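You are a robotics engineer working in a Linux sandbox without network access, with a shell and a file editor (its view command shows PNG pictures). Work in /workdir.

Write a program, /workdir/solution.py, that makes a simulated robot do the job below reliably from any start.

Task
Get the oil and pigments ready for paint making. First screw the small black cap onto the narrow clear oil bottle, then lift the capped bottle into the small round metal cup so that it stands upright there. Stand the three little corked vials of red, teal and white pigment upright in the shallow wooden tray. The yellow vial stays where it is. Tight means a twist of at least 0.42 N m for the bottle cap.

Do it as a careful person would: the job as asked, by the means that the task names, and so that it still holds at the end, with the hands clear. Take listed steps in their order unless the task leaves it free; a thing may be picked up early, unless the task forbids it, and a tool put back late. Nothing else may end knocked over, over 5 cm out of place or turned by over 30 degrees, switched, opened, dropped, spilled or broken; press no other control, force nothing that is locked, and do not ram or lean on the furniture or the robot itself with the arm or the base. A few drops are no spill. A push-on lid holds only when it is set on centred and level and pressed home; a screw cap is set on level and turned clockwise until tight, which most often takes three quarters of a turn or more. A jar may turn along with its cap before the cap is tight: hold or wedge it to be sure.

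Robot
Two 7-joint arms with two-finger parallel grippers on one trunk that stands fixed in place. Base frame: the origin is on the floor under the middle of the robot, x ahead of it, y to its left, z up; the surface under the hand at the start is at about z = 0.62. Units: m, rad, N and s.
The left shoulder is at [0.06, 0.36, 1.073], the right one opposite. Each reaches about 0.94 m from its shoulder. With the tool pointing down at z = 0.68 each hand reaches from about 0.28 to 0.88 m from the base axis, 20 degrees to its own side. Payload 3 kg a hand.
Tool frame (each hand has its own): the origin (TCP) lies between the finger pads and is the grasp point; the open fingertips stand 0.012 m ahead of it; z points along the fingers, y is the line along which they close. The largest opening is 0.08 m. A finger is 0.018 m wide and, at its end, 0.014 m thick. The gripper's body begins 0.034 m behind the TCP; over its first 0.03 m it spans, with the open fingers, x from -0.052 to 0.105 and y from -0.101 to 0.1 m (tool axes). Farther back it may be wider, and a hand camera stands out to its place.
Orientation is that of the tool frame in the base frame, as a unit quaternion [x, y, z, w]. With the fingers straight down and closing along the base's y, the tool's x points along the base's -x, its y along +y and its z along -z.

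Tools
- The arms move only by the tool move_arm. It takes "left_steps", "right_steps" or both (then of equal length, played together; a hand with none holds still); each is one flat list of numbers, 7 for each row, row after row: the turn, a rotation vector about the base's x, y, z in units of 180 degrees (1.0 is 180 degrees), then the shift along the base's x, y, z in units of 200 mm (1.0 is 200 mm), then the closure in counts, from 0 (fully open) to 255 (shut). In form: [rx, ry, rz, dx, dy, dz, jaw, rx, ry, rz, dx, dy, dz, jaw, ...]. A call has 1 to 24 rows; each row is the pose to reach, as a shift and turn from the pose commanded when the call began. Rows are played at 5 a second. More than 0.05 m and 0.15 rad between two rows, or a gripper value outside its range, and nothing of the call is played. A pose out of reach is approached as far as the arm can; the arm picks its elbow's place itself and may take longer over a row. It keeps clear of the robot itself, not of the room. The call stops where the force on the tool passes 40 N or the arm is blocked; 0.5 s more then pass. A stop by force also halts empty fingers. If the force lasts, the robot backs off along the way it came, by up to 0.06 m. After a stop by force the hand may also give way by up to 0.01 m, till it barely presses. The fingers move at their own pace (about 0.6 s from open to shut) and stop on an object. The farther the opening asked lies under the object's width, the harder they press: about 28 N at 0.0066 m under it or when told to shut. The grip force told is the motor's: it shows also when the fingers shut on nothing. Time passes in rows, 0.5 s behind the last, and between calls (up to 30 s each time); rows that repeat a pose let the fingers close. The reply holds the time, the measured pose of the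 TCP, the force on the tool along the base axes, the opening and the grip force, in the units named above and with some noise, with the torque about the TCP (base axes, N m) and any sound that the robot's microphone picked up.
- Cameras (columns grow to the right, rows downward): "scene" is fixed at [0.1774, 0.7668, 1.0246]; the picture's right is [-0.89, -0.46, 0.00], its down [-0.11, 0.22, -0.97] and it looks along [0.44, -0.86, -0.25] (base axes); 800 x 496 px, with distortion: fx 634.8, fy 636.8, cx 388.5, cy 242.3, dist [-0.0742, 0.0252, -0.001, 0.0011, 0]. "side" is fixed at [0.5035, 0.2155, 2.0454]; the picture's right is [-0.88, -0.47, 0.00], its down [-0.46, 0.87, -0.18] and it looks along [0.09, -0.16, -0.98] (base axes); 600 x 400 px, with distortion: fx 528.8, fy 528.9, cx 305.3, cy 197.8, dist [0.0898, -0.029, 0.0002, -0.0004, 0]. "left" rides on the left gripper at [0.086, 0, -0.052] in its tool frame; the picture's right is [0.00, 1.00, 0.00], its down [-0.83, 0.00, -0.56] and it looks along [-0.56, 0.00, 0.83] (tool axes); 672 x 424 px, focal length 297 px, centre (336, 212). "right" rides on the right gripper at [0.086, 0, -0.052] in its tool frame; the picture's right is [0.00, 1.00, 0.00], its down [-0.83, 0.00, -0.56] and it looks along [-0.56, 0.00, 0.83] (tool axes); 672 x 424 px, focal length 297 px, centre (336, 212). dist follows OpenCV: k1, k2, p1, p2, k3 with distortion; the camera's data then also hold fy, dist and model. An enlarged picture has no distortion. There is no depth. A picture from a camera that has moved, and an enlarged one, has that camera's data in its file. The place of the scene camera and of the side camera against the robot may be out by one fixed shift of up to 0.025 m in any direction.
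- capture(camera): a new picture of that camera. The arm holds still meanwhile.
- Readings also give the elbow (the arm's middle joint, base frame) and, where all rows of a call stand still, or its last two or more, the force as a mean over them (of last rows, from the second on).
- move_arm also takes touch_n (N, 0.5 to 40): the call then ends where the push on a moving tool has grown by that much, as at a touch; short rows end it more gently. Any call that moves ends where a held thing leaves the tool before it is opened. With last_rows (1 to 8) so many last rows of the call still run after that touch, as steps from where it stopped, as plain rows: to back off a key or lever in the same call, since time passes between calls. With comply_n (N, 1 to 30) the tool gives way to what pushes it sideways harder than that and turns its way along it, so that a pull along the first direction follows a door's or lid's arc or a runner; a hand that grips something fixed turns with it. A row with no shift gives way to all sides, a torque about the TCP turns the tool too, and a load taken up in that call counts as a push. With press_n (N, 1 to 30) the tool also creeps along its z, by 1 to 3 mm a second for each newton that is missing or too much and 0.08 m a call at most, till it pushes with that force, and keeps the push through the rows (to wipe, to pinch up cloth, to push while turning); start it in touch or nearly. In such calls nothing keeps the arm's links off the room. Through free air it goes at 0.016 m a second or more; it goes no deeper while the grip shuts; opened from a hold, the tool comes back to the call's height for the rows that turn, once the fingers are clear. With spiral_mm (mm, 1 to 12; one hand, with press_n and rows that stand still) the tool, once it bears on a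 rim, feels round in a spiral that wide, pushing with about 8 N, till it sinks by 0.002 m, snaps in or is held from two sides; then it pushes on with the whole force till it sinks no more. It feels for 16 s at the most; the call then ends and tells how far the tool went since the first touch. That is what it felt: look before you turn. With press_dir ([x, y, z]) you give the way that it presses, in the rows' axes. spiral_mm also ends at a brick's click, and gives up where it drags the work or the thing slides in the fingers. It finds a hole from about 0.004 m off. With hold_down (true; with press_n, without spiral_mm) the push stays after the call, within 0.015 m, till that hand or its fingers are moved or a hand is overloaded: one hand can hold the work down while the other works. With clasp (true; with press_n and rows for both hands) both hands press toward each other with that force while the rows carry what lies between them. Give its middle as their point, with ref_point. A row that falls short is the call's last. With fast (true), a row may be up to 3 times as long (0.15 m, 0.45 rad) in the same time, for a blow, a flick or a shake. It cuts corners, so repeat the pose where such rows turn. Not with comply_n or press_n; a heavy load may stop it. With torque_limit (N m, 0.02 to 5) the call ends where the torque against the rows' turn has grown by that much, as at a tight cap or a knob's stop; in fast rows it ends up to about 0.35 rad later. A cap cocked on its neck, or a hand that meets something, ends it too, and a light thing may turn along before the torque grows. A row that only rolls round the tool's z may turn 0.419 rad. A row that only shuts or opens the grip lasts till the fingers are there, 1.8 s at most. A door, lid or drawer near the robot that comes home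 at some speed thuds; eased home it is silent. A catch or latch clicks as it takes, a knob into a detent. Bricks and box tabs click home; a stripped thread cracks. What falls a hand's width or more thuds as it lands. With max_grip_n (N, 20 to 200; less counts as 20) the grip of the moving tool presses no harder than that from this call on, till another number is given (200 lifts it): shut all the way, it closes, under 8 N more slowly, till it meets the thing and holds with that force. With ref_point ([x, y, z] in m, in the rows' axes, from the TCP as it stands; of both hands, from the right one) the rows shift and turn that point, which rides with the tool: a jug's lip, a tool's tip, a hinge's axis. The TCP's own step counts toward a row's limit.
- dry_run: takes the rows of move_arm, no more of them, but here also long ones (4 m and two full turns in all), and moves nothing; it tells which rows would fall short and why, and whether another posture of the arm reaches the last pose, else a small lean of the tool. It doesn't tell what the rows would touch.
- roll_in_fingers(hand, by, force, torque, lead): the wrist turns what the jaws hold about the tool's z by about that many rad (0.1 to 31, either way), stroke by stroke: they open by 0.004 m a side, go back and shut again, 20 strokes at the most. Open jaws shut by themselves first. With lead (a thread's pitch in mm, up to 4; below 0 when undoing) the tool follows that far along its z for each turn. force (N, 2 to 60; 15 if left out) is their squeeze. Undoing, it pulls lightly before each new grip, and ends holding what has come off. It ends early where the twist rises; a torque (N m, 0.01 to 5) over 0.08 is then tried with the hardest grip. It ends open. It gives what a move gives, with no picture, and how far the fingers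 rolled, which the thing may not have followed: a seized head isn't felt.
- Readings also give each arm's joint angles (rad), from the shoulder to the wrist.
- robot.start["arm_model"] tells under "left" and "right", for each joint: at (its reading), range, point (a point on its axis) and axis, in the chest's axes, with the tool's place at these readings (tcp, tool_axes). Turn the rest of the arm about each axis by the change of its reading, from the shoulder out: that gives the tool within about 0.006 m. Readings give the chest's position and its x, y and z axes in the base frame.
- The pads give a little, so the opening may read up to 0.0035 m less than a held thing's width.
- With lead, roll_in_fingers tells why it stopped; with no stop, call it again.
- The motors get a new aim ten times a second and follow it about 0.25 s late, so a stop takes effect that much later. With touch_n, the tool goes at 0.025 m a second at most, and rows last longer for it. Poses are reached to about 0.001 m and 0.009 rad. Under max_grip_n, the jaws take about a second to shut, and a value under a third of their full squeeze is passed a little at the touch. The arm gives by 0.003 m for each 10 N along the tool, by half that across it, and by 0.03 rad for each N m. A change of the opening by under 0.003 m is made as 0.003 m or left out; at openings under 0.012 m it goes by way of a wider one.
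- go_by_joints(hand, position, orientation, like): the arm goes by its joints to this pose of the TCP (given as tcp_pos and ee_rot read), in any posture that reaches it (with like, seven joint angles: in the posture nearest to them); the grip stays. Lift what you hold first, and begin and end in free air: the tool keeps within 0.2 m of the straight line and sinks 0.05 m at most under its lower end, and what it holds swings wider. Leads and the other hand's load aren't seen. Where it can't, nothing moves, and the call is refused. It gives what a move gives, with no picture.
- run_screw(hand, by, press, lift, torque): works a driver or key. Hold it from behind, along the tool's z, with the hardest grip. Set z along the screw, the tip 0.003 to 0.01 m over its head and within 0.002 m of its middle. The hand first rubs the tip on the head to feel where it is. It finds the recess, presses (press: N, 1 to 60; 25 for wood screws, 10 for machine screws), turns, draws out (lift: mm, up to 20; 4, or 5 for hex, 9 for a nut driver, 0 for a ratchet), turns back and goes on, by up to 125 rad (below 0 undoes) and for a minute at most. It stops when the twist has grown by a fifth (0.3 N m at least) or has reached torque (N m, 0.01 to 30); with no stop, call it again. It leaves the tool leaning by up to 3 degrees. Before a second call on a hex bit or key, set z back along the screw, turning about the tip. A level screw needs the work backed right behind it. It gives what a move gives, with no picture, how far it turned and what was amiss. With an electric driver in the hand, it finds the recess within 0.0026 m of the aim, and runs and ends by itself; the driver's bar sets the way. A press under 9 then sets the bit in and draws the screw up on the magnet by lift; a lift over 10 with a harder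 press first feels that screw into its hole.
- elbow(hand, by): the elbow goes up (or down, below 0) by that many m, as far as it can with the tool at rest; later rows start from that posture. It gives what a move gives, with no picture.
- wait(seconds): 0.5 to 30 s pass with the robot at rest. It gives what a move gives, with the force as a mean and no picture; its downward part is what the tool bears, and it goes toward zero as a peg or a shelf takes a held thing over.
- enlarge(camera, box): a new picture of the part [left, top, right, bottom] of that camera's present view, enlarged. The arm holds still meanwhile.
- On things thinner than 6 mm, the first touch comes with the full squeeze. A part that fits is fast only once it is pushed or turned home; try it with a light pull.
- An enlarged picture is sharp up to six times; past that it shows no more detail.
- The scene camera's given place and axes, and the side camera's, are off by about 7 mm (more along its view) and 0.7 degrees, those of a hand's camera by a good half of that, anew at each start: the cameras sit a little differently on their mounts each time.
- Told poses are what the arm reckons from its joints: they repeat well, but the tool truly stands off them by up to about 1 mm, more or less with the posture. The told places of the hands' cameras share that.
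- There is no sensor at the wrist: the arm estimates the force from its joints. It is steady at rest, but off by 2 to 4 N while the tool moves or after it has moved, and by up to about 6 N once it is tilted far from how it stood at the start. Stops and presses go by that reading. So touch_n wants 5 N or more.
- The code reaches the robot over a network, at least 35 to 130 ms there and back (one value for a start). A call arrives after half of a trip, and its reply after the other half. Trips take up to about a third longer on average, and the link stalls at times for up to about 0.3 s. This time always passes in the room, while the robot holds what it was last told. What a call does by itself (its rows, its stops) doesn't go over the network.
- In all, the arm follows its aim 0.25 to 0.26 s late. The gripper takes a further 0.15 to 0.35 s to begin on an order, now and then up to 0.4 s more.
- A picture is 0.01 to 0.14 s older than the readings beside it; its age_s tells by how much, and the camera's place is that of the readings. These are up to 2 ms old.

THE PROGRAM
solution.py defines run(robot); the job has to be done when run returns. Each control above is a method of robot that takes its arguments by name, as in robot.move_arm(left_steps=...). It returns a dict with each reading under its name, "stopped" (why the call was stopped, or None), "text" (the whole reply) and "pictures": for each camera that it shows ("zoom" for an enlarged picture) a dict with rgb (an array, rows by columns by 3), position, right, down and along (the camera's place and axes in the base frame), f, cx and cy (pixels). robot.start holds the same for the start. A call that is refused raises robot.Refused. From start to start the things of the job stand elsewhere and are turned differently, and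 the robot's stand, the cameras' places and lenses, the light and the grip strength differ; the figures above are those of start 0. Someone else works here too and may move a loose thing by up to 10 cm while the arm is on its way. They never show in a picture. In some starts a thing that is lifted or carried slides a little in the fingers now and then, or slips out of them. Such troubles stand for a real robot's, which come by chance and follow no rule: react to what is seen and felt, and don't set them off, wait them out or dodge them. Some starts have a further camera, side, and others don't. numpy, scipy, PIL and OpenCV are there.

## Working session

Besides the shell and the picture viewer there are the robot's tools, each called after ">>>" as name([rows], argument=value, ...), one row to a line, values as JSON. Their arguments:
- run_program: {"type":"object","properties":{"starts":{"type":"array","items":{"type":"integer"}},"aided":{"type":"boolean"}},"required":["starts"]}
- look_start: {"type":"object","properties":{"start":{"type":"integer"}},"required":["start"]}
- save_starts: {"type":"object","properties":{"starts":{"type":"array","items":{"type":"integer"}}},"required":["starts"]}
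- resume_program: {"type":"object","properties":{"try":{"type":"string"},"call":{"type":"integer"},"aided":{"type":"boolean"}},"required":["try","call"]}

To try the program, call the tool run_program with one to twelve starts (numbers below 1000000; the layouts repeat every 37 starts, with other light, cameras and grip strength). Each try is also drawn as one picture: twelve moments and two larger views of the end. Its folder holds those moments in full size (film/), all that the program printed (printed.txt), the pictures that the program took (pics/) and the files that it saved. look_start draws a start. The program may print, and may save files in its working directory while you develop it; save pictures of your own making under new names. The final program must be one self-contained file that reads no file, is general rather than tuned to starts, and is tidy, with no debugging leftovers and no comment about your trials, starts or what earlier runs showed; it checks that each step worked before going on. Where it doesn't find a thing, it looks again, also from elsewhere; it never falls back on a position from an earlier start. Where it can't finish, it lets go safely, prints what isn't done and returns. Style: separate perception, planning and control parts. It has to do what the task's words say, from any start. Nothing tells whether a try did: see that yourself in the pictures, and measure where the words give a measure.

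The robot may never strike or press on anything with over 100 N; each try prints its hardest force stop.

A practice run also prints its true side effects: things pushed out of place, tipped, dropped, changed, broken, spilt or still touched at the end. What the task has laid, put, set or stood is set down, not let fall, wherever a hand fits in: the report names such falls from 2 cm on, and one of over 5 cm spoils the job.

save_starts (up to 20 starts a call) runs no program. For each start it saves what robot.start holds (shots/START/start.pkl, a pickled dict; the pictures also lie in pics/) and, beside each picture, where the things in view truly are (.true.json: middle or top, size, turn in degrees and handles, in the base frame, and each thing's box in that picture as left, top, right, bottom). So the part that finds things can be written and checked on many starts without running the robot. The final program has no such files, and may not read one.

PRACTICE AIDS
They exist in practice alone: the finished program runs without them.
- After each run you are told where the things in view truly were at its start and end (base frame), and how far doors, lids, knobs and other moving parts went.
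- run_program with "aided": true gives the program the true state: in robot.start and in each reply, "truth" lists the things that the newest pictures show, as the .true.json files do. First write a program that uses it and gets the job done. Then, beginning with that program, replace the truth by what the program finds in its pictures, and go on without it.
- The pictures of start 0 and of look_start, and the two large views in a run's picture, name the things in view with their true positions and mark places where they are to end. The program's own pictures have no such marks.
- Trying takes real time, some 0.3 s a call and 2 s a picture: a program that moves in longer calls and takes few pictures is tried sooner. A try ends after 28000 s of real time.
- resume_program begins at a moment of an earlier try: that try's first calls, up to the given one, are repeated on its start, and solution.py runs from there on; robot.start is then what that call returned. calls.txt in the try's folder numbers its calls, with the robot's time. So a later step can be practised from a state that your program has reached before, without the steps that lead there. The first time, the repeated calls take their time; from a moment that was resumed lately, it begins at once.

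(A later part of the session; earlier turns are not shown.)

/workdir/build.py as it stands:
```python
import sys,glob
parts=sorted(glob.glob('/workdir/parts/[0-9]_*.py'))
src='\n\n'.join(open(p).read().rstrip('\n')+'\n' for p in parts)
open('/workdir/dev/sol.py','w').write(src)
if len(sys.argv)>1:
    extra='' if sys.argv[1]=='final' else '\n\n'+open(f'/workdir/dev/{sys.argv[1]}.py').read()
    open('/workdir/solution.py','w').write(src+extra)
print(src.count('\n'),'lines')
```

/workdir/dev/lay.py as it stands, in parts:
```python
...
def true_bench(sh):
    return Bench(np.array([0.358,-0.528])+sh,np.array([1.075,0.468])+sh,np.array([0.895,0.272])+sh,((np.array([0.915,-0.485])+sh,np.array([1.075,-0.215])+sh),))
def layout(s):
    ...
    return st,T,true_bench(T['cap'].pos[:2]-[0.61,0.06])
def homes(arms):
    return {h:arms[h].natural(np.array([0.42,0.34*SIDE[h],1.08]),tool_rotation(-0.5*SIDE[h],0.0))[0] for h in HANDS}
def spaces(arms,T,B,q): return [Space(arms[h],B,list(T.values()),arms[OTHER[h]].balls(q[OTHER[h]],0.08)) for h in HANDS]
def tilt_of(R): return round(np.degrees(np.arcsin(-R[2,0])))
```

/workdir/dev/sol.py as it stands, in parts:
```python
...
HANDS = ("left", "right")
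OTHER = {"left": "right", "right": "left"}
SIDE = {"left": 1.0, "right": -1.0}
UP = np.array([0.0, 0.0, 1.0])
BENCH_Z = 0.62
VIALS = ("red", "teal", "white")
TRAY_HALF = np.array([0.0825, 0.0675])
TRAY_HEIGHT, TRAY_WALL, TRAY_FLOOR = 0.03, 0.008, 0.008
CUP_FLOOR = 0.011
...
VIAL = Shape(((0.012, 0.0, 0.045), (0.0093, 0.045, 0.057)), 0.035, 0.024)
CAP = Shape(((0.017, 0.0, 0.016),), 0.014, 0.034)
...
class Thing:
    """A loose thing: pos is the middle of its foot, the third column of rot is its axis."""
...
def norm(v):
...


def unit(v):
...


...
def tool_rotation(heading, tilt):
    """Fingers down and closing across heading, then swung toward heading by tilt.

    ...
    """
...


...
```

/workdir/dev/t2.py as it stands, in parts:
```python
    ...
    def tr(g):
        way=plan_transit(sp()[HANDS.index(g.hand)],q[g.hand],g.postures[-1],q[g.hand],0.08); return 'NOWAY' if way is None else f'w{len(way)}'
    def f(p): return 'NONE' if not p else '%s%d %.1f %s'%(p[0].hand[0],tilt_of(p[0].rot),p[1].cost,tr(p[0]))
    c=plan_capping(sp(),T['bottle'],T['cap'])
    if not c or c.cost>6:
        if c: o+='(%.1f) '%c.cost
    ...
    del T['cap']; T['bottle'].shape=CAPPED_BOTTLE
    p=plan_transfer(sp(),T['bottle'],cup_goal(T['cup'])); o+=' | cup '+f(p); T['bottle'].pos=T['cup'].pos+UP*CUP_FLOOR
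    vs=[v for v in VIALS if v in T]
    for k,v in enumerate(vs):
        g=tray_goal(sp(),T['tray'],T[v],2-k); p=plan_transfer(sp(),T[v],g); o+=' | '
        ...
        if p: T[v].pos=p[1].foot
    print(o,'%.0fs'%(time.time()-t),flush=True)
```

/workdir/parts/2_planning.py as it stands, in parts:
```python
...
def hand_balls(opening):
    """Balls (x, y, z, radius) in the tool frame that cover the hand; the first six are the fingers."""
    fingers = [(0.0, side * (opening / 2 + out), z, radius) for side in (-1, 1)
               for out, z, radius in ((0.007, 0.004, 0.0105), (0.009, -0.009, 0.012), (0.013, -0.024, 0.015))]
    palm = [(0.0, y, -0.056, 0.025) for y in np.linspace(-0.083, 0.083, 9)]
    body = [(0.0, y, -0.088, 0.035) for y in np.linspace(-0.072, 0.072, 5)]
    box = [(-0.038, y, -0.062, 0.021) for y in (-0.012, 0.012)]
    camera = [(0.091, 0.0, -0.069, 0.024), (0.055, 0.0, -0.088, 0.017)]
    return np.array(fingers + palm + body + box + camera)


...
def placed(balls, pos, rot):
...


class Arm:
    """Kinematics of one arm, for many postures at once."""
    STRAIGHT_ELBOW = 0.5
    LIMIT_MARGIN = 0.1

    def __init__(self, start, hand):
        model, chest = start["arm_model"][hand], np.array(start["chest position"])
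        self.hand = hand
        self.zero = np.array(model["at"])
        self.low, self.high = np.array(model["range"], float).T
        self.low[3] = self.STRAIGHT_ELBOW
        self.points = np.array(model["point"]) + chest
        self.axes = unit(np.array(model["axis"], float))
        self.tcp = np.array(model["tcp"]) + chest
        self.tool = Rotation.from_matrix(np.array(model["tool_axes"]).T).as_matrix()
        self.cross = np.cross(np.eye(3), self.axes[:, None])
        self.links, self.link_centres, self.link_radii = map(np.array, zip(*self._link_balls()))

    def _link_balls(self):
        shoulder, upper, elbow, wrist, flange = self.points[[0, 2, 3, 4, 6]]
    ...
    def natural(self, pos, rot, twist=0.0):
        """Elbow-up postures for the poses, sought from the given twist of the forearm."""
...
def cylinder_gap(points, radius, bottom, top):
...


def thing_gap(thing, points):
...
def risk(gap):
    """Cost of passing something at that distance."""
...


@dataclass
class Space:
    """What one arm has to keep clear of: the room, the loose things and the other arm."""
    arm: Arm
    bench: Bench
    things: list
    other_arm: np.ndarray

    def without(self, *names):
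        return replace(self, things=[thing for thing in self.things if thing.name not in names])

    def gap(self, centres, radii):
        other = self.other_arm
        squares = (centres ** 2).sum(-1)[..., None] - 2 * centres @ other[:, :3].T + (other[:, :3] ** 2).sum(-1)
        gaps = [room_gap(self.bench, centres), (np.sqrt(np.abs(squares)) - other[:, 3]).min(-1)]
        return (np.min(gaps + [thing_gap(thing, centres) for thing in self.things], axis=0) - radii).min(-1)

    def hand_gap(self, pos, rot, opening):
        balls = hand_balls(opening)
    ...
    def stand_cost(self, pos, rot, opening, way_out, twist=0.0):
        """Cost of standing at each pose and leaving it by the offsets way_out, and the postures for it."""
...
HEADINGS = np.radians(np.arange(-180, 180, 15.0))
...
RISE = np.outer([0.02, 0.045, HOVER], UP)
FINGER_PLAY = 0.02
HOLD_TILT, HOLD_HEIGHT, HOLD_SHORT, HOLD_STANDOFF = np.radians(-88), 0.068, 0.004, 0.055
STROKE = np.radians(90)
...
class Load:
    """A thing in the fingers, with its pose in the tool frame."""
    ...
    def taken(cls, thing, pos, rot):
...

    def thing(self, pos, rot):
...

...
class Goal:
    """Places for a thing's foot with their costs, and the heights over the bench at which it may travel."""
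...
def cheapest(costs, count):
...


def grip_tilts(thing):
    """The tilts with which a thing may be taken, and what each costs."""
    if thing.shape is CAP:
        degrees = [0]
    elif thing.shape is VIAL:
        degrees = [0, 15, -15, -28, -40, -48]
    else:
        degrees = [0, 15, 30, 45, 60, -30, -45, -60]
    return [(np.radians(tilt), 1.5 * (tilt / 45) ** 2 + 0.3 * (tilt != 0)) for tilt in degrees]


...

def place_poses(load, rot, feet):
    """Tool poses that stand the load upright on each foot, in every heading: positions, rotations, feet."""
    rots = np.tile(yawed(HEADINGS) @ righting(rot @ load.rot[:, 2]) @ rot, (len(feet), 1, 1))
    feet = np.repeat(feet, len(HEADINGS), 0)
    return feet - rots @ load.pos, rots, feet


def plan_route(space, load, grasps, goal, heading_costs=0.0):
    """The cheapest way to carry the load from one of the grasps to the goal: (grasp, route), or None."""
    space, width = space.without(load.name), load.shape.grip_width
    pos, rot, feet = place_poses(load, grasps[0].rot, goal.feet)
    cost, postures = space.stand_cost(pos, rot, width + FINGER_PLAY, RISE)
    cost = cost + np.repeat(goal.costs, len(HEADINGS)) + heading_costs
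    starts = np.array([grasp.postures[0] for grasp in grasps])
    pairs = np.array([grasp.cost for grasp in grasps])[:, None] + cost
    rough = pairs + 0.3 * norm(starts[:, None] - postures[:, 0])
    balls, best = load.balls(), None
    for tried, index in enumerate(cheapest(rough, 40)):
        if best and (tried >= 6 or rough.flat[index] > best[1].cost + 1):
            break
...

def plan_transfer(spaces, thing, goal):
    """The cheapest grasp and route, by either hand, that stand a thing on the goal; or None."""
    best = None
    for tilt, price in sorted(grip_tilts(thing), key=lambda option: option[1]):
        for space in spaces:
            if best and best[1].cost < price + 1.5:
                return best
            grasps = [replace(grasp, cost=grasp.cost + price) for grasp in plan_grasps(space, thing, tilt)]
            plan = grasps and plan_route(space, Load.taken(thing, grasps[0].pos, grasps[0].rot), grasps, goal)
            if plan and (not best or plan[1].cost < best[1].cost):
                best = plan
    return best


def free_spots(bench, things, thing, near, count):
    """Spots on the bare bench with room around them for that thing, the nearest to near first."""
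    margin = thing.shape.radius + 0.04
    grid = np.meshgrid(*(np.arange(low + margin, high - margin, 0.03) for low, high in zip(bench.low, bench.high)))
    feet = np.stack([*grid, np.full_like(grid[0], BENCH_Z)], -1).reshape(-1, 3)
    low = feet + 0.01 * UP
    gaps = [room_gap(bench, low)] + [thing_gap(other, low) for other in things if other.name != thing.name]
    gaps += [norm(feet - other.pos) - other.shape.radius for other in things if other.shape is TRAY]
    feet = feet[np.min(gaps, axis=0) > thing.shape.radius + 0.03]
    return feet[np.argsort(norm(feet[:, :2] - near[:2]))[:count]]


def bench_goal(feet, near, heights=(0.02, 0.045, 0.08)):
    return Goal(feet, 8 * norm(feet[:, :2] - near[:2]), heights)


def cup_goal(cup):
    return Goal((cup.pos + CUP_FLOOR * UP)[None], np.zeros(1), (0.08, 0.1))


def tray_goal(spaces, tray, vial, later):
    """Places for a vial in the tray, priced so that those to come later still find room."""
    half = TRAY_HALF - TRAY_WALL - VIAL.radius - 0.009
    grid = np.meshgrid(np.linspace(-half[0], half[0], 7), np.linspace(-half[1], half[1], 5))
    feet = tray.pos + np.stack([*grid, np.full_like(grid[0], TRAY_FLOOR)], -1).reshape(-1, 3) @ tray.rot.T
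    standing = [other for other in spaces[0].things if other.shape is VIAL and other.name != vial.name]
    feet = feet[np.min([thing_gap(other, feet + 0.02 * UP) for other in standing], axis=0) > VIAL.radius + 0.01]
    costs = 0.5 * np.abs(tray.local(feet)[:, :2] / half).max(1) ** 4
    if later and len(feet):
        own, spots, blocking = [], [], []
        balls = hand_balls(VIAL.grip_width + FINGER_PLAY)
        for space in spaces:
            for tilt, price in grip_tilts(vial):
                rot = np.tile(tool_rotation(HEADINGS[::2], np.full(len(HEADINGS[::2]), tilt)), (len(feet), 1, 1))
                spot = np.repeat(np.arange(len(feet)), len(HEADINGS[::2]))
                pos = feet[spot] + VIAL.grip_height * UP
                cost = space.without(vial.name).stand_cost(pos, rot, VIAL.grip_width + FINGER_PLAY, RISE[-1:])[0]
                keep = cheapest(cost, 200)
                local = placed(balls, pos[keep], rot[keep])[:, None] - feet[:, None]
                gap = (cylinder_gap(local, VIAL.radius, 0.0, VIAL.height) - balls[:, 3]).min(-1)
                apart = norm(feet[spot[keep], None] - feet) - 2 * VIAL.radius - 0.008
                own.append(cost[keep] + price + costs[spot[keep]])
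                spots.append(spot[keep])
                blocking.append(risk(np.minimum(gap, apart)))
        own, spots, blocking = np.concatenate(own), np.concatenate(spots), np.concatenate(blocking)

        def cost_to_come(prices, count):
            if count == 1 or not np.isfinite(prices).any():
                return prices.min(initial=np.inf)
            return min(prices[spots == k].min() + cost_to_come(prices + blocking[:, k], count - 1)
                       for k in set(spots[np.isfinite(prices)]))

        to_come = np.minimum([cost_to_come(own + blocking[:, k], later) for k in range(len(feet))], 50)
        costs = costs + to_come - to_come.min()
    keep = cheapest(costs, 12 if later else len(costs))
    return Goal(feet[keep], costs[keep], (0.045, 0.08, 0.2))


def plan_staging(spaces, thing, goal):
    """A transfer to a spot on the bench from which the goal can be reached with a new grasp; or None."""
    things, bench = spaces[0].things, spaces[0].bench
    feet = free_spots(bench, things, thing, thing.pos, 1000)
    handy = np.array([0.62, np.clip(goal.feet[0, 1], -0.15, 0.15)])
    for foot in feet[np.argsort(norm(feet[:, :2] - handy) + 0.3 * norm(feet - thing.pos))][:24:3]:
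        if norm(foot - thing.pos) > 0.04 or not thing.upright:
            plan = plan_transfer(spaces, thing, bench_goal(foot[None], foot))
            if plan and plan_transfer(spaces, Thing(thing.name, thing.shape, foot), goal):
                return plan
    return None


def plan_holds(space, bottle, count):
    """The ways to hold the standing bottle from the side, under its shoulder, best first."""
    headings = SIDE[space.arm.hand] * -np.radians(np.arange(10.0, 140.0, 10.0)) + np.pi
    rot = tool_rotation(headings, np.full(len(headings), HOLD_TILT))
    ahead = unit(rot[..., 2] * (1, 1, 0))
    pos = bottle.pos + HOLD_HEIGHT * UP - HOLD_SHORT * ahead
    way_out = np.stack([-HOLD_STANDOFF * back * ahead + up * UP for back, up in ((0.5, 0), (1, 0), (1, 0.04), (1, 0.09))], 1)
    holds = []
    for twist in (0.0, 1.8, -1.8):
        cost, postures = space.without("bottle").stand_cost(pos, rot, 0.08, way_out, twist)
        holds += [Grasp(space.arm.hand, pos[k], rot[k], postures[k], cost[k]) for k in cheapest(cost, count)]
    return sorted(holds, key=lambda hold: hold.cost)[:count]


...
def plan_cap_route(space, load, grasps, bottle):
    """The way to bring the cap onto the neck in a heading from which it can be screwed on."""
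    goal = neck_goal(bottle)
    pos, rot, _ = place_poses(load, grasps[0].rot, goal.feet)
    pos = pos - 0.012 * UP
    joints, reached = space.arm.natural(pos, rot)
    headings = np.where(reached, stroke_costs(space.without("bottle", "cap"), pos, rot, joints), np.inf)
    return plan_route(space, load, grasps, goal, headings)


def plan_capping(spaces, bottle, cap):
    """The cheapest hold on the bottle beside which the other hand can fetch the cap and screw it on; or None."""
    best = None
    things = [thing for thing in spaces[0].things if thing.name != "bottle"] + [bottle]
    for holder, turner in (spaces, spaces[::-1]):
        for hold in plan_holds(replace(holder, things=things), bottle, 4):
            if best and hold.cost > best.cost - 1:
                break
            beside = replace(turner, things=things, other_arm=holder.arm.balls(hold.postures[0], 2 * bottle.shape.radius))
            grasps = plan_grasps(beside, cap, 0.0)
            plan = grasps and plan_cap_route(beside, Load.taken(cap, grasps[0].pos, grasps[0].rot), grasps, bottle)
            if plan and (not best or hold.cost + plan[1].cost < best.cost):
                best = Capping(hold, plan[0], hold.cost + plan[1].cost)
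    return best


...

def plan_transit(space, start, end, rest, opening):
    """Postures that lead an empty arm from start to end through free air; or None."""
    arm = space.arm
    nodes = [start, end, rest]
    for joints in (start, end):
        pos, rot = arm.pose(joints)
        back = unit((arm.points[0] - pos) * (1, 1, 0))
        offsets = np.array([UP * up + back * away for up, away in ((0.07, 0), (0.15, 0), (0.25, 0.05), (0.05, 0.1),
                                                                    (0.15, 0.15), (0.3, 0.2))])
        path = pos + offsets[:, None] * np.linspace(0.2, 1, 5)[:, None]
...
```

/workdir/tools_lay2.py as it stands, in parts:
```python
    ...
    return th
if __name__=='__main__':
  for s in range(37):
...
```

View /workdir/pics/m.png

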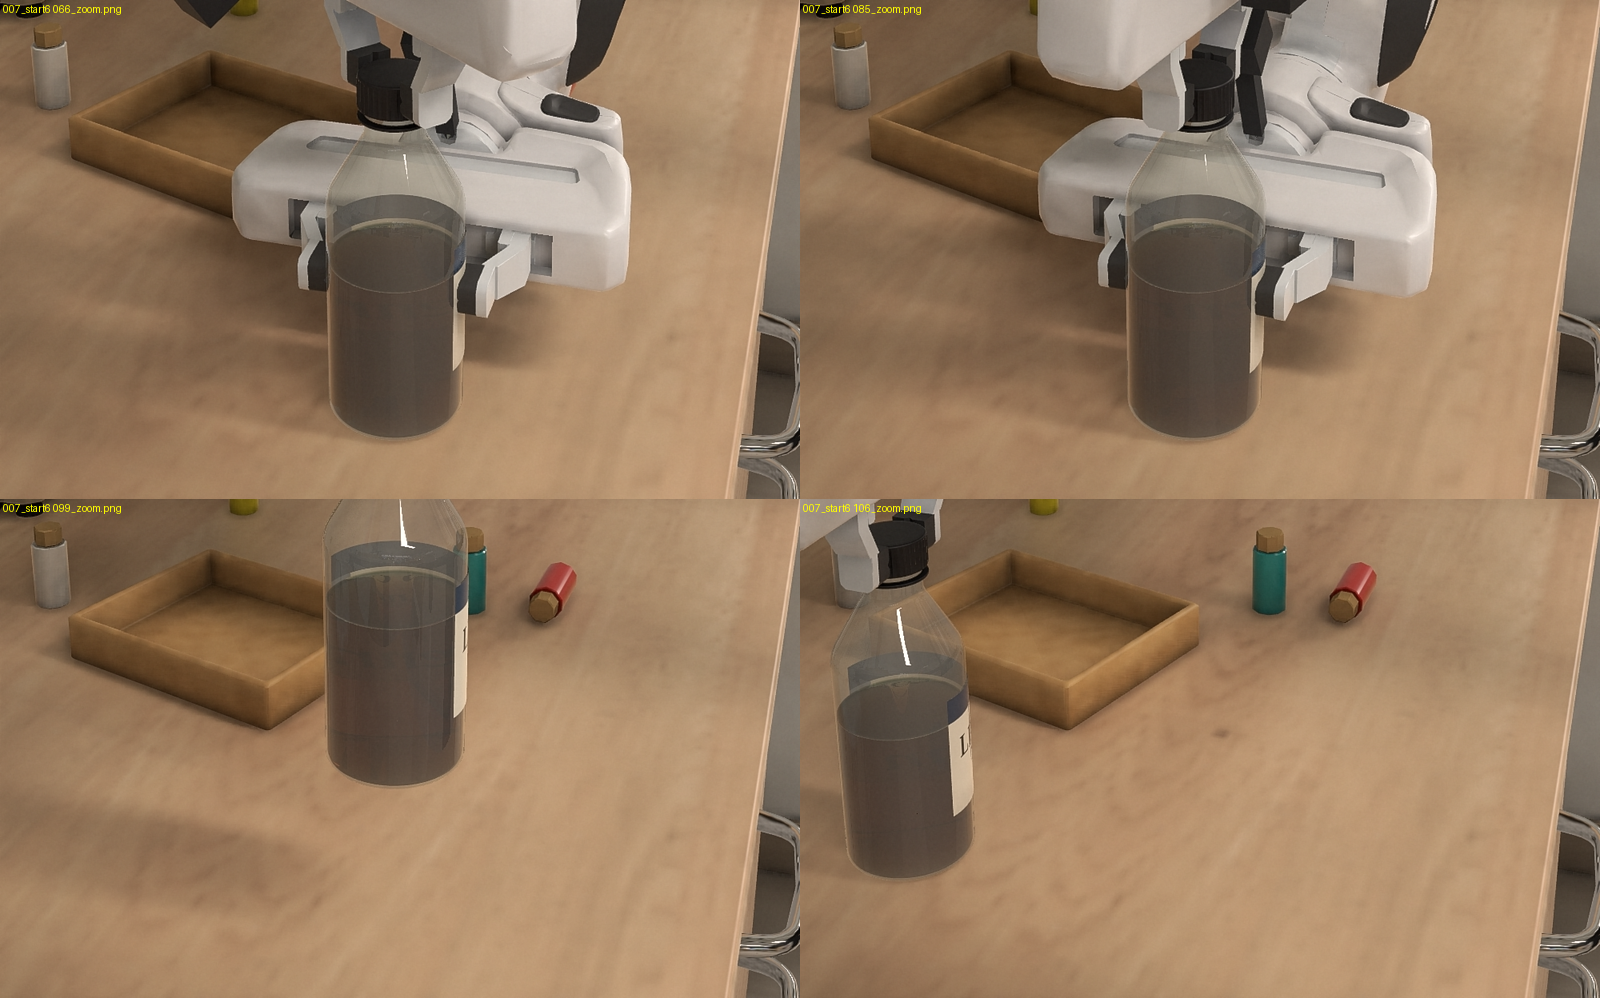

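```bash
cd /workdir
python3 - <<'E'
p='/workdir/parts/2_planning.py'; s=open(p).read()
def rep(a,b,n=1):
    global s
    assert s.count(a)>=1,a
    s=s.replace(a,b)
rep("""    STRAIGHT_ELBOW = 0.5
    LIMIT_MARGIN = 0.1
""","""    STRAIGHT_ELBOW = 0.42
    LIMIT_MARGIN = 0.1
""")
rep("""        self.links, self.link_centres, self.link_radii = map(np.array, zip(*self._link_balls()))
""","""        self.links, self.link_centres, self.link_radii = map(np.array, zip(*self._link_balls()))
        self.rest = self.natural(np.array([0.42, 0.34 * SIDE[hand], 1.08]), tool_rotation(-0.5 * SIDE[hand], 0.0))[0]
""")
rep("""    arm: Arm
    bench: Bench
    things: list
""","""    arm: Arm
    joints: np.ndarray
    bench: Bench
    things: list
""")
rep("def plan_transit(space, start, end, rest, opening):","def plan_transit(space, end, opening=0.08):")
rep('''"""Postures that lead an empty arm from start to end through free air; or None."""
    arm = space.arm
''','''"""Postures that lead the empty arm to the posture end through free air; or None."""
    arm, start, rest = space.arm, space.joints, space.arm.rest
''')
a=s.index("def grip_tilts"); b=s.index("def place_poses")
s=s[:a]+'''def grips_for(thing, fingertips=False):
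    """The grips with which a thing may be taken, the plainest first."""
    if thing.shape is CAP:
        return [Grip(0)]
    if thing.shape is VIAL:
        return ([Grip(0), Grip(15), Grip(-15), Grip(-28, 0.003, 0.002), Grip(-38, 0.005, 0.004), Grip(-50, 0.005),
                 Grip(-58, 0.005)] + [Grip(-38, 0.009, 0.007), Grip(-38, 0.014, 0.009)] * fingertips)
    return [Grip(tilt) for tilt in (0, 15, 30, -30, 45, -45, 60, -60)]


def plan_grasps(space, thing, grip):
    """The ways to take a thing with that grip, best first."""
    pos, rot = grip.poses(thing.grip_point, HEADINGS)
    cost, postures = space.without(thing.name).stand_cost(pos, rot, thing.shape.grip_width + FINGER_PLAY, RISE)
    cost = cost + grip.price + 0.03 * postures[:, 0, 6] ** 2
    return [Grasp(space.arm.hand, pos[k], rot[k], postures[k], cost[k]) for k in cheapest(cost, len(cost))]


'''+s[b:]
rep('''@dataclass
class Grasp:''','''@dataclass
class Grip:
    """How the fingers lie on a standing thing: tilt in degrees, and the TCP's offset from its grip point."""
    tilt: float
    higher: float = 0.0
    short: float = 0.0

    @property
    def price(self):
        return 1.5 * (self.tilt / 45) ** 2 + 0.3 * (self.tilt != 0) + (self.short / 0.005) ** 2

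    def poses(self, points, headings):
        rot = tool_rotation(headings, np.full(len(headings), np.radians(self.tilt)))
        return points + self.higher * UP - self.short * unit(rot[..., 2] * (1, 1, 0)), rot


@dataclass
class Grasp:''')
a=s.index("def plan_transfer"); b=s.index("def free_spots")
s=s[:a]+'''def plan_transfer(spaces, thing, goal, fingertips=False):
    """The cheapest grasp and route, by either hand, that stand a thing on the goal; or None."""
    best = None
    for grip in grips_for(thing, fingertips):
        if best and best[1].cost < grip.price + 1.5:
            break
        for space in spaces:
            grasps = plan_grasps(space, thing, grip)
            plan = grasps and plan_route(space, Load.taken(thing, grasps[0].pos, grasps[0].rot), grasps, goal)
            if plan and (not best or plan[1].cost < best[1].cost) and plan_transit(space, plan[0].postures[-1]):
                best = plan
    return best


'''+s[b:]
a=s.index("def tray_goal"); b=s.index("def plan_staging")
s=s[:a]+'''def tray_goal(spaces, tray, vial, later):
    """Places for a vial in the tray, priced so that the later vials still find room."""
    half = TRAY_HALF - TRAY_WALL - VIAL.radius - 0.005
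    grid = np.meshgrid(np.linspace(-half[0], half[0], 9), np.linspace(-half[1], half[1], 7))
    feet = tray.pos + np.stack([*grid, np.full_like(grid[0], TRAY_FLOOR)], -1).reshape(-1, 3) @ tray.rot.T
    others = [other for other in spaces[0].things if other.shape is VIAL and other.name != vial.name]
    feet = feet[np.min([thing_gap(other, feet + 0.02 * UP) for other in others], axis=0) > VIAL.radius + 0.008]
    near_wall = 1.5 * np.clip(1 - (half - np.abs(tray.local(feet)[:, :2])).min(1) / 0.015, 0, None)

    opening = VIAL.grip_width + RELEASE_PLAY
    balls, spot = hand_balls(opening), np.repeat(np.arange(len(feet)), len(HEADINGS))
    prices, spots, blocking = [], [], []
    for space in spaces:
        for grip in grips_for(vial):
            pos, rot = grip.poses(feet[spot] + VIAL.grip_height * UP, np.tile(HEADINGS, len(feet)))
            cost = space.without(vial.name).stand_cost(pos, rot, opening, RISE[-1:])[0] + grip.price + near_wall[spot]
            keep = cheapest(cost, 200)
            local = placed(balls, pos[keep], rot[keep])[:, None] - feet[:, None, :]
            gap = (cylinder_gap(local, VIAL.radius, 0.0, VIAL.height) - balls[:, 3]).min(-1)
            apart = norm(feet[spot[keep], None] - feet) - 2 * VIAL.radius - 0.006
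            prices.append(cost[keep])
            spots.append(spot[keep])
            blocking.append(risk(np.minimum(gap, apart)))
            if len(keep) == 200:
                break
    prices, spots, blocking = map(np.concatenate, (prices, spots, blocking))

    def by_spot(costs):
        least = np.full(len(feet), np.inf)
        np.minimum.at(least, spots, costs)
        return least

    def cost_to_come(costs, count):
        if count < 2:
            return costs.min(initial=np.inf) if count else 0.0
        return (by_spot(costs) + (costs[:, None] + blocking).min(0, initial=np.inf)).min()

    to_come = np.minimum([cost_to_come(prices + blocking[:, k], later) for k in range(len(feet))], 50)
    keep = cheapest(by_spot(prices) + to_come, 10)
    return Goal(feet[keep], near_wall[keep] + to_come[keep] - to_come[keep].min(initial=50), (0.045, 0.08, 0.2))


'''+s[b:]
a=s.index("def plan_staging"); b=s.index("def plan_holds")
s=s[:a]+'''def plan_staging(spaces, thing, goal):
    """A low transfer to a spot on the bench from which the goal can be reached with a new grasp; or None."""
    feet = free_spots(spaces[0].bench, spaces[0].things, thing, thing.pos, 1000)
    handy = np.array([0.65, np.clip(goal.feet[0, 1], -0.15, 0.15), BENCH_Z])
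    for foot in feet[np.argsort(norm(feet - handy) + 1.2 * np.maximum(norm(feet - thing.pos), 0.08))][:60:3]:
        if norm(foot - thing.pos) > 0.04 or not thing.upright:
            plan = plan_transfer(spaces, thing, bench_goal(foot[None], foot), fingertips=True)
            if plan and plan_transfer(spaces, Thing(thing.name, thing.shape, foot), goal):
                return plan
    return None


'''+s[b:]
rep("FINGER_PLAY = 0.02\n","FINGER_PLAY, RELEASE_PLAY = 0.02, 0.01\n")
rep("cost, postures = space.stand_cost(pos, rot, width + FINGER_PLAY, RISE)","cost, postures = space.stand_cost(pos, rot, width + RELEASE_PLAY, RISE)")
rep("np.arange(10.0, 140.0, 10.0)","np.arange(20.0, 120.0, 10.0)")
rep("grasps = plan_grasps(beside, cap, 0.0)","grasps = plan_grasps(beside, cap, Grip(0))")
rep("return plan_route(space, load, grasps, goal, headings)",'return plan_route(space.without("bottle"), load, grasps, goal, headings)')
rep("""            if plan and (not best or hold.cost + plan[1].cost < best.cost):
""","""            if (plan and (not best or hold.cost + plan[1].cost < best.cost)
                    and plan_transit(replace(holder, things=things), hold.postures[-1])
                    and plan_transit(beside, plan[0].postures[-1])):
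""")
rep("bench_goal(feet, near, heights=(0.02, 0.045, 0.08))","bench_goal(feet, near, heights=(0.01, 0.045, 0.08))")
open(p,'w').write(s)
p='/workdir/dev/lay.py'; s=open(p).read()
a=s.index("def homes"); b=s.index("def tilt_of")
s=s[:a]+'''def homes(arms): return {h:arms[h].rest for h in HANDS}
def spaces(arms,T,B,q): return [Space(arms[h],q[h],B,list(T.values()),arms[OTHER[h]].balls(q[OTHER[h]],0.08)) for h in HANDS]
'''+s[b:]
open(p,'w').write(s)
p='/workdir/dev/t2.py'; s=open(p).read()
rep("q[g.hand],g.postures[-1],q[g.hand],0.08)","g.postures[-1])")
rep("c.cost>6","c.cost>5")
rep("""o+=' | cup '+f(p);""","""o+=' | cup '+f(p)
    if not p: o+=' stage '+f(plan_staging(sp(),T['bottle'],cup_goal(T['cup'])))
    if 1:""")
open(p,'w').write(s)
E
python3 build.py && cd dev && export OMP_NUM_THREADS=1 && (timeout 570 python3 t2.py $(seq 0 18) > a.txt 2>&1 & timeout 570 python3 t2.py $(seq 19 36) > b.txt 2>&1; wait; cat a.txt b.txt | sed 's/ w[0-9]//g')
```

```text
718 lines
0 n8 [0.584 0.334] move l0 0.9 to [0.58  0.234] hold l az-40 0.0/5.9 | cup r0 0.3 | r-38 10.6 | r-28 10.9 | r-38 11.6 25s
1 n8 [0.499 0.283] move l15 3.9 to [ 0.63  -0.056] hold r az80 0.2/2.9 | cup l0 0.5 | r-28 5.1 | r-28 4.9 | r15 5.4 47s
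2 n8 [0.417 0.33 ] (10.3) move l15 1.2 to [0.44  0.304] hold l az-50 0.1/7.6 | cup l-30 2.1 | r0 1.5 | r0 1.5 | r0 1.7 28s
3 n8 [0.381 0.236] move l15 1.6 to [0.44  0.234] hold r az59 1.2/3.0 | cup r30 1.5 | r0 1.4 | r0 1.5 | r0 1.2 14s
4 n8 [0.556 0.231] hold l az-40 0.0/2.6 | cup r0 1.4 | r0 1.1 | r0 1.2 | stage NONE NONE 7s
5 n8 [0.594 0.406] move l0 1.2 to [0.48  0.364] hold r az59 2.0/2.8 | cup l-30 3.2 | r15 2.9 | r0 2.3 | r15 2.7 25s
6 n8 [0.519 0.197] (7.6) move l0 0.3 to [0.55  0.194] hold l az-70 0.0/3.0 | cup l-60 5.7 | l0 1.2 | l0 1.0 | r-38 11.4 25s
7 n8 [0.633 0.343] move l0 1.6 to [0.58  0.224] hold l az-50 0.0/0.8 | cup l15 1.1 | r0 1.5 | r0 2.0 | r15 6.7 26s
8 n8 [0.578 0.501] move l0 2.3 to [0.55  0.274] hold l az-59 0.0/2.6 | cup l15 1.0 | l-28 7.8 | r-28 7.7 | r15 7.4 50s
9 n8 [0.562 0.415] move l0 1.2 to [0.55  0.274] hold l az-59 0.0/2.4 | cup l-60 6.9 | r15 2.4 | r0 1.4 | r-38 7.6 37s
10 n8 [ 0.554 -0.032] hold r az29 1.2/2.0 | cup l15 1.0 | r0 2.1 | r0 2.3 | r0 1.7 10s
11 n8 [0.5   0.213] hold r az80 0.0/3.4 | cup l-45 3.0 | r-38 5.3 | r-28 4.6 | r15 4.2 20s
12 n8 [0.5   0.334] move l0 0.9 to [0.46  0.264] hold r az59 1.2/8.3 | cup l0 0.7 | r15 2.8 | r15 3.2 | r0 3.2 20s
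13 n8 [0.502 0.207] (7.5) move l0 0.3 to [0.49  0.174] hold l az-59 0.0/7.5 | cup l0 0.4 | r0 2.2 | r0 2.4 | r0 1.5 19s
14 n8 [0.479 0.29 ] move l0 0.5 to [0.53  0.284] hold l az-40 0.0/5.1 | cup l0 0.4 | r-38 10.2 | r-28 8.8 | r15 7.1 26s
15 n8 [0.589 0.185] move l0 0.4 to [0.56  0.224] hold l az-59 0.0/2.1 | cup r15 0.9 | r0 1.5 | r0 1.5 | r0 1.8 17s
16 n8 [0.582 0.271] move l0 0.3 to [0.55  0.254] hold l az-40 0.0/1.4 | cup l-45 3.4 | r15 1.8 | r0 1.4 | r0 1.2 19s
17 n8 [0.586 0.182] hold l az-50 0.0/0.8 | cup r15 0.7 | r-28 6.1 | r15 6.0 | r15 4.0 15s
18 n8 [0.424 0.183] hold r az59 2.6/4.9 | cup r15 1.0 | r0 1.6 | r0 1.7 | r0 1.6 7s
19 n8 [0.518 0.048] hold r az70 0.0/1.2 | cup l15 1.2 | r0 6.5 | r15 3.8 | r0 2.0 16s
20 n8 [0.675 0.038] move l0 0.5 to [ 0.66  -0.016] hold r az70 0.0/0.7 | cup l15 0.8 | r-28 5.7 | r15 6.3 | r-28 5.1 25s
21 n8 [0.617 0.307] move l30 7.8 to [0.38  0.224] hold r az80 0.5/6.9 | cup l15 1.3 | r0 1.1 | r0 1.6 | r0 1.2 30s
22 n8 [0.431 0.181] hold r az80 0.1/1.4 | cup r45 2.8 | r0 1.6 | r0 1.5 | r0 2.4 11s
23 n8 [0.621 0.229] move r30 3.4 to [0.56  0.174] hold l az-59 0.0/2.1 | cup r45 2.8 | r0 2.0 | r0 1.5 | r0 1.7 27s
24 n8 [0.564 0.477] move l0 1.9 to [0.46  0.334] hold r az59 1.9/3.4 | cup l-60 5.2 | r0 1.5 | r0 1.2 | stage r-38 7.1 r15 1.8 27s
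25 n8 [0.47  0.226] hold r az59 1.3/2.6 | cup r45 4.2 | r0 1.2 | r0 1.2 | r0 1.8 9s
26 n8 [0.528 0.222] (5.5) move l0 0.2 to [0.55  0.234] hold l az-40 0.0/1.8 | cup NONE stage NONE | r-15 5.6 | r0 4.1 | r15 4.8 61s
Traceback (most recent call last):
  File "/workdir/dev/t2.py", line 23, in <module>
    p=plan_staging(sp(),T[v],g); o+='stage '+f(p)+' '
  File "/workdir/dev/sol.py", line 601, in plan_staging
    handy = np.array([0.65, np.clip(goal.feet[0, 1], -0.15, 0.15), BENCH_Z])
                                    ~~~~~~~~~^^^^^^
IndexError: index 0 is out of bounds for axis 0 with size 0
```

```bash
cd /workdir/dev && cat > draw.py <<'E'
from lay import *
def draw(T,B,extra=()):
    S=700; im=np.full((int(.95*S),int(1.3*S),3),255,np.uint8)
    P=lambda p:(int((0.65-p[1])*S),int((1.15-p[0])*S))
    cv2.rectangle(im,P(B.low),P(B.high),(150,190,220),-1)
    for lo,hi in B.clutter: cv2.rectangle(im,P(lo),P(hi),(90,90,90),-1)
    cv2.circle(im,P(B.fan),int(.1*S),(240,240,240),-1); cv2.circle(im,P(B.fan-0.04*unit(B.fan)),int(.15*S),(200,100,0),1)
    for y in(.36,-.36): cv2.circle(im,P((.06,y)),int(.85*S),(0,0,0),1)
    col=dict(red=(0,0,255),teal=(150,150,0),white=(255,255,255),yellow=(0,255,255),cap=(0,0,0),cup=(160,160,160),bottle=(60,90,90))
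    for n,t in T.items():
        if n=='tray': cv2.fillConvexPoly(im,np.array([P(t.pos+t.rot@[a*.0825,b*.0675,0]) for a,b in((1,1),(1,-1),(-1,-1),(-1,1))]),(40,120,200))
    for n,t in T.items():
        if n!='tray': cv2.circle(im,P(t.pos),int(t.shape.radius*S),col[n],-1)
    for b in extra: cv2.circle(im,P(b),int(b[3]*S),(0,150,0),1)
    return im
if __name__=='__main__':
    ims=[]
    for s in map(int,sys.argv[1:]):
        st,T,B=layout(s); im=draw(T,B); cv2.putText(im,str(s),(10,30),0,1,(0,0,0),2); ims.append(im)
    ims+=[ims[0]*0]*(len(ims)%2)
    cv2.imwrite('/workdir/pics/m.png',np.vstack([np.hstack(ims[i:i+2]) for i in range(0,len(ims),2)]))
E
python3 draw.py 4 26 27 13
```

```text
(no output)
```

View /workdir/pics/m.png

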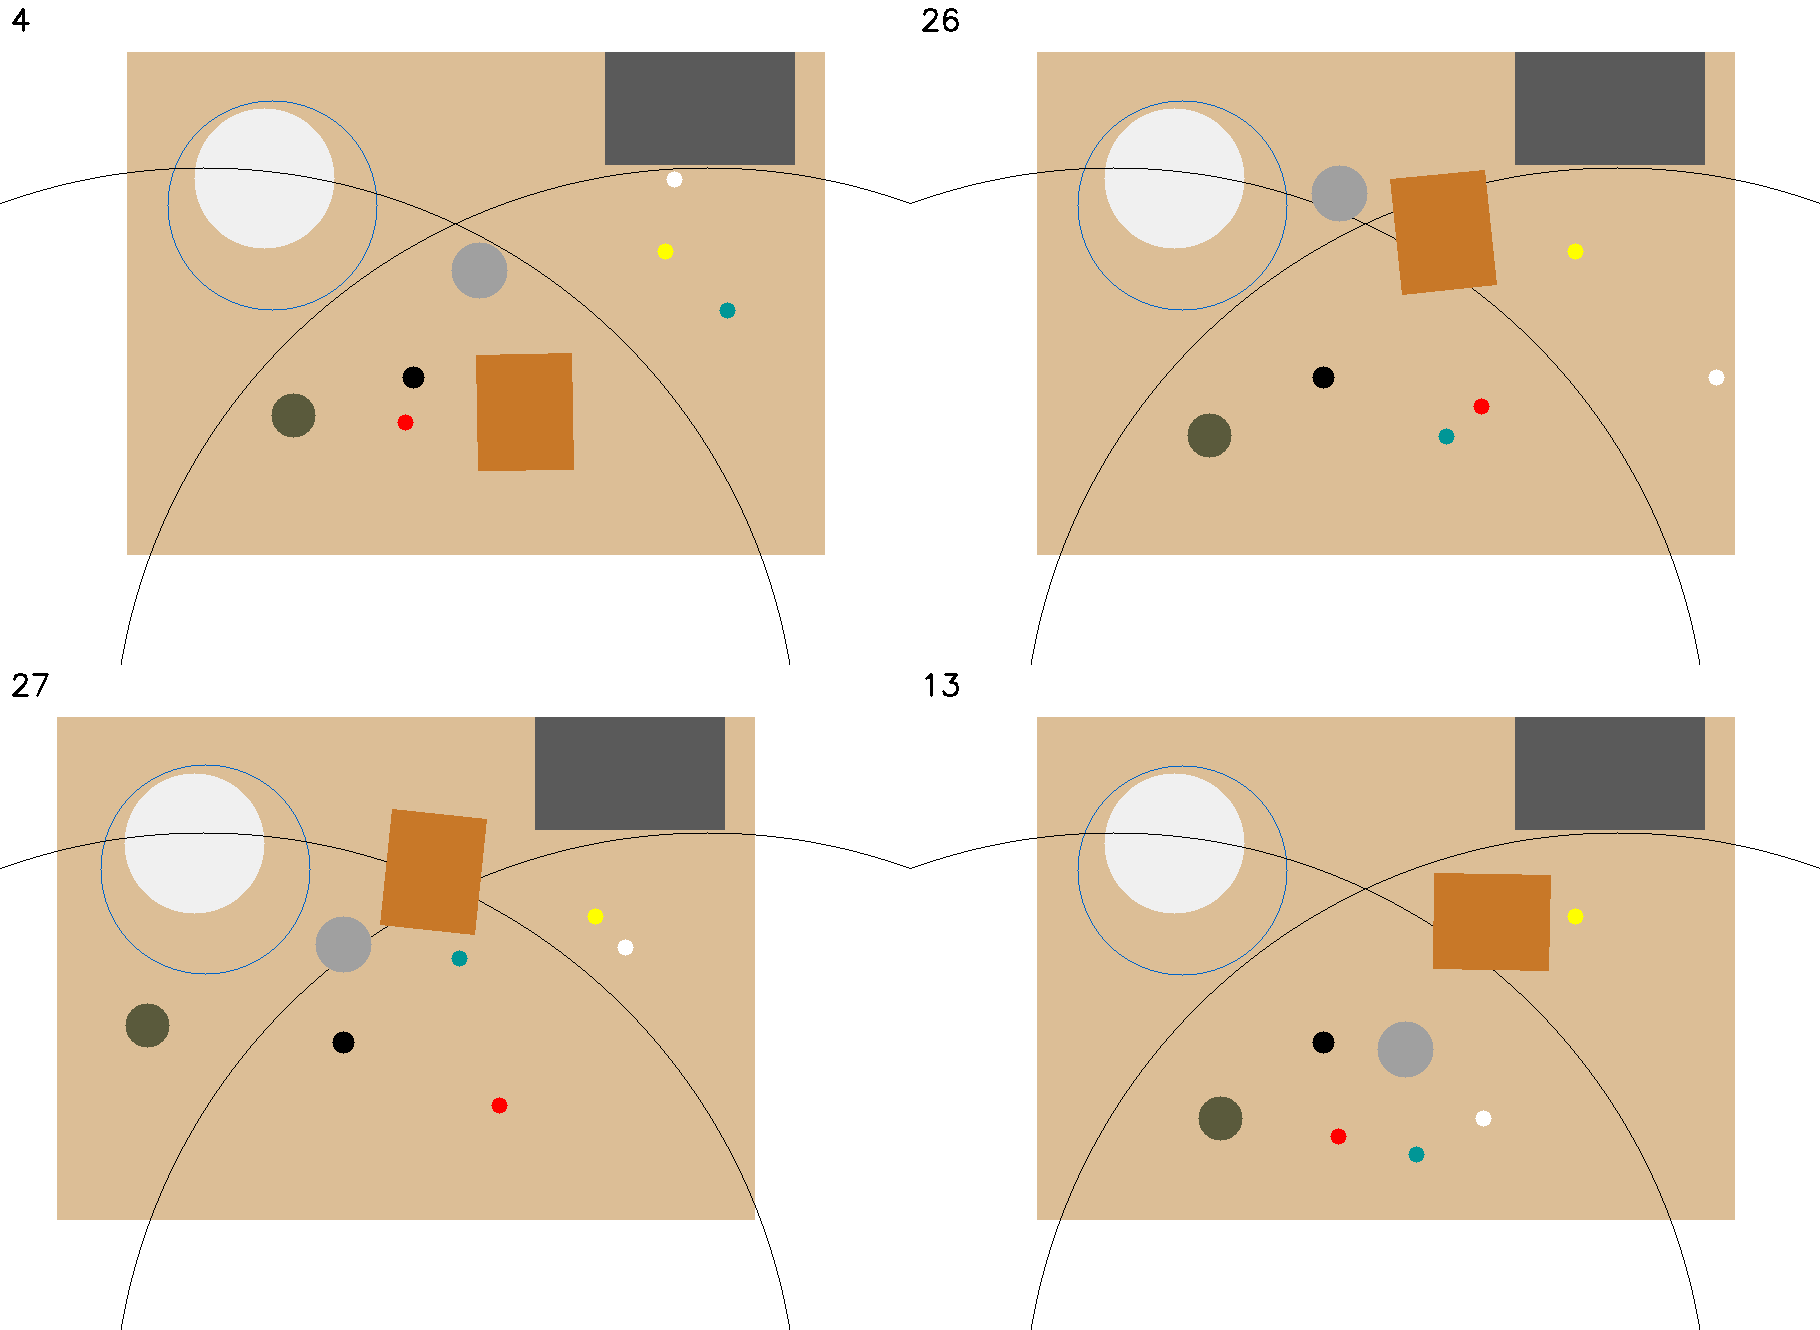

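```bash
cd /workdir && python3 - <<'E'
p='/workdir/parts/2_planning.py'; s=open(p).read()
def rep(a,b,n=1):
    global s
    assert s.count(a)>=1,a
    s=s.replace(a,b)
rep("""    box = [(-0.038, y, -0.062, 0.021) for y in (-0.012, 0.012)]
    camera = [(0.091, 0.0, -0.069, 0.024), (0.055, 0.0, -0.088, 0.017)]
""","""    box = [(-0.044, y, z, 0.012) for y in (-0.014, 0.0, 0.014) for z in (-0.054, -0.074)]
    camera = [(0.096, y, z, 0.012) for y in (-0.006, 0.006) for z in (-0.059, -0.073)]
    camera += [(0.08, 0.0, -0.077, 0.017), (0.055, 0.0, -0.088, 0.017)]
""")
rep("""        return ([Grip(0), Grip(15), Grip(-15), Grip(-28, 0.003, 0.002), Grip(-38, 0.005, 0.004), Grip(-50, 0.005),
                 Grip(-58, 0.005)] + [Grip(-38, 0.009, 0.007), Grip(-38, 0.014, 0.009)] * fingertips)
    return [Grip(tilt) for tilt in (0, 15, 30, -30, 45, -45, 60, -60)]
""","""        return ([Grip(0), Grip(15), Grip(-15), Grip(-28, 0.003, 0.002), Grip(-38, 0.005, 0.004), Grip(-50, 0.005)]
                + [Grip(-38, 0.009, 0.007), Grip(-47, 0.009, 0.007), Grip(-38, 0.014, 0.009)] * fingertips)
    return ([Grip(tilt) for tilt in (0, 15, 30, -30, 45, -45, 60, -60)]
            + [Grip(-48, 0.002, 0.005), Grip(-48, 0.004, 0.008)])
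""")
rep("def tray_goal(spaces, tray, vial, later):","def tray_goal(spaces, tray, waiting):")
rep('"""Places for a vial in the tray, priced so that the later vials still find room."""','''"""Places in the tray for one of the waiting vials, priced so that the others still find room."""
    spaces = [space.without(*(vial.name for vial in waiting)) for space in spaces]
    later = len(waiting) - 1''')
rep("""    others = [other for other in spaces[0].things if other.shape is VIAL and other.name != vial.name]
    feet = feet[np.min([thing_gap(other, feet + 0.02 * UP) for other in others], axis=0) > VIAL.radius + 0.008]
""","""    for other in spaces[0].things:
        if other.shape is VIAL:
            feet = feet[thing_gap(other, feet + 0.02 * UP) > VIAL.radius + 0.006]
""")
rep("for grip in grips_for(vial):","for grip in grips_for(VIAL):")
rep("space.without(vial.name).stand_cost(pos, rot, opening, RISE[-1:])","space.stand_cost(pos, rot, opening, RISE[-1:])")
rep("def grips_for(thing, fingertips=False):","def grips_for(shape, fingertips=False):")
rep("    if thing.shape is CAP:\n        return [Grip(0)]\n    if thing.shape is VIAL:","    if shape is CAP:\n        return [Grip(0)]\n    if shape is VIAL:")
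rep("grips_for(thing, fingertips):\n        if best","grips_for(thing.shape, fingertips):\n        if best")
rep("""def cup_goal(cup):
    return Goal((cup.pos + CUP_FLOOR * UP)[None], np.zeros(1), (0.08, 0.1))
""","""def cup_goal(spaces, cup):
    \"\"\"The middle of the cup's floor, or a little nearer to either shoulder.\"\"\"
    nearer = [0.002 * unit((space.arm.points[0] - cup.pos) * (1, 1, 0)) for space in spaces]
    return Goal(cup.pos + CUP_FLOOR * UP + np.array([np.zeros(3)] + nearer), np.array([0.0, 3.0, 3.0]), (0.08, 0.1))
""")
rep("""def plan_holds(""","""def plan_delivery(spaces, things, goal):
    \"\"\"The next transfer that gets one of the things to the goal, or else nearer to it: (thing, grasp, route).\"\"\"
    if not len(goal.feet):
        return None
    things = sorted(things, key=lambda thing: norm(thing.pos - goal.feet[0]))
    for planner in (plan_transfer, plan_staging):
        for thing in things:
            plan = planner(spaces, thing, goal)
            if plan:
                return (thing, *plan)
    return None


def plan_holds(""")
open(p,'w').write(s)
p='/workdir/dev/t2.py'; s=open(p).read()
a=s.index("    p=plan_transfer(sp(),T['bottle']"); b=s.index("    print(o,")
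s=s[:a]+'''    def deliver(names,goalf):
        o=''
        while names:
            g=goalf(names); p=plan_delivery(sp(),[T[v] for v in names],g)
            if not p: return o+' NONE'
            direct=norm(g.feet-p[2].foot).min()<1e-6; o+=' '+'stage:'*int(not direct)+f(p[1:]); p[0].pos=p[2].foot
            if direct: names.remove(p[0].name)
            if len(o)>150: break
        return o
    o+=' | cup'+deliver(['bottle'],lambda n:cup_goal(sp(),T['cup'])); T['bottle'].pos=T['cup'].pos+UP*CUP_FLOOR
    o+=' | vials'+deliver([v for v in VIALS if v in T],lambda n:tray_goal(sp(),T['tray'],[T[v] for v in n]))
'''+s[b:]
open(p,'w').write(s)
p='/workdir/dev/lay.py'; s=open(p).read()
rep("[0.915,-0.485]","[0.927,-0.485]")
open(p,'w').write(s)
E
python3 build.py && cd dev && export OMP_NUM_THREADS=1 && (timeout 570 python3 t2.py 4 26 27 28 29 30 0 > a.txt 2>&1 & timeout 570 python3 t2.py 31 32 33 34 35 36 14 > b.txt 2>&1; wait; cat a.txt b.txt | sed 's/ w[0-9]//g')
```

```text
738 lines
4 n8 [0.556 0.231] hold l az-40 0.0/2.4 | cup r0 1.4 | vials r0 1.1 r0 1.1 r-50 13.4 10s
26 n8 [0.528 0.222] (5.2) move l0 0.2 to [0.55  0.234] hold l az-40 0.0/1.7 | cup r-48 10.0 | vials r-15 5.6 r0 4.1 r15 4.8 39s
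27 n8 [0.635 0.439] move l0 1.6 to [0.55  0.274] hold l az-59 0.0/2.4 | cup l0 1.5 | vials l-38 10.3 r-38 8.8 r-38 9.5 45s
28 n8 [0.625 0.259] move l30 3.0 to [0.56  0.224] hold l az-59 0.0/1.8 | cup l-45 3.4 | vials r15 2.2 r0 2.9 r0 2.3 39s
29 n8 [0.676 0.281] move l30 4.6 to [0.55  0.254] hold l az-50 0.0/1.8 | cup r15 0.8 | vials r-28 4.8 r-38 5.3 r-15 2.8 56s
30 n8 [0.579 0.402] move l0 1.5 to [0.46  0.364] hold r az59 1.8/6.2 | cup l0 0.7 | vials r-28 5.9 r15 7.9 l-28 6.2 31s
0 n8 [0.584 0.334] move l0 0.9 to [0.58  0.234] hold l az-40 0.0/5.8 | cup r0 0.3 | vials r-38 9.7 r-28 10.1 r-28 9.3 27s
31 n8 [0.686 0.453] move l30 3.5 to [0.55  0.244] hold l az-40 0.2/3.0 | cup l0 0.7 | vials r15 3.4 r15 2.8 r15 2.6 43s
32 n8 [0.544 0.297] (8.1) move l0 0.3 to [0.51  0.284] hold r az59 1.2/7.4 | cup l0 0.4 | vials r-28 3.7 r15 3.2 stage:l0 4.9 r-38 7.7 44s
33 n7 [0.524 0.239] (7.3) move l0 0.3 to [0.55  0.254] hold l az-50 0.0/1.2 | cup r30 2.3 | vials r15 3.2 l0 2.5 r15 2.7 31s
34 n8 [0.589 0.269] move l0 0.4 to [0.58  0.224] hold l az-50 0.0/0.8 | cup l-45 3.1 | vials r0 1.5 r0 1.1 r0 1.4 21s
35 n8 [0.68  0.326] move l30 6.8 to [0.58  0.224] hold l az-50 0.0/0.8 | cup r15 0.8 | vials r0 1.1 r0 1.4 NONE 39s
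36 n8 [0.631 0.437] move l0 2.0 to [0.49  0.314] hold r az49 2.2/4.3 | cup r45 2.4 | vials l0 1.1 r0 1.1 r0 1.6 32s
14 n8 [0.479 0.29 ] move l0 0.5 to [0.53  0.284] hold l az-40 0.0/4.9 | cup l0 0.4 | vials r-38 10.3 r-28 8.5 r-15 7.1 29s
```

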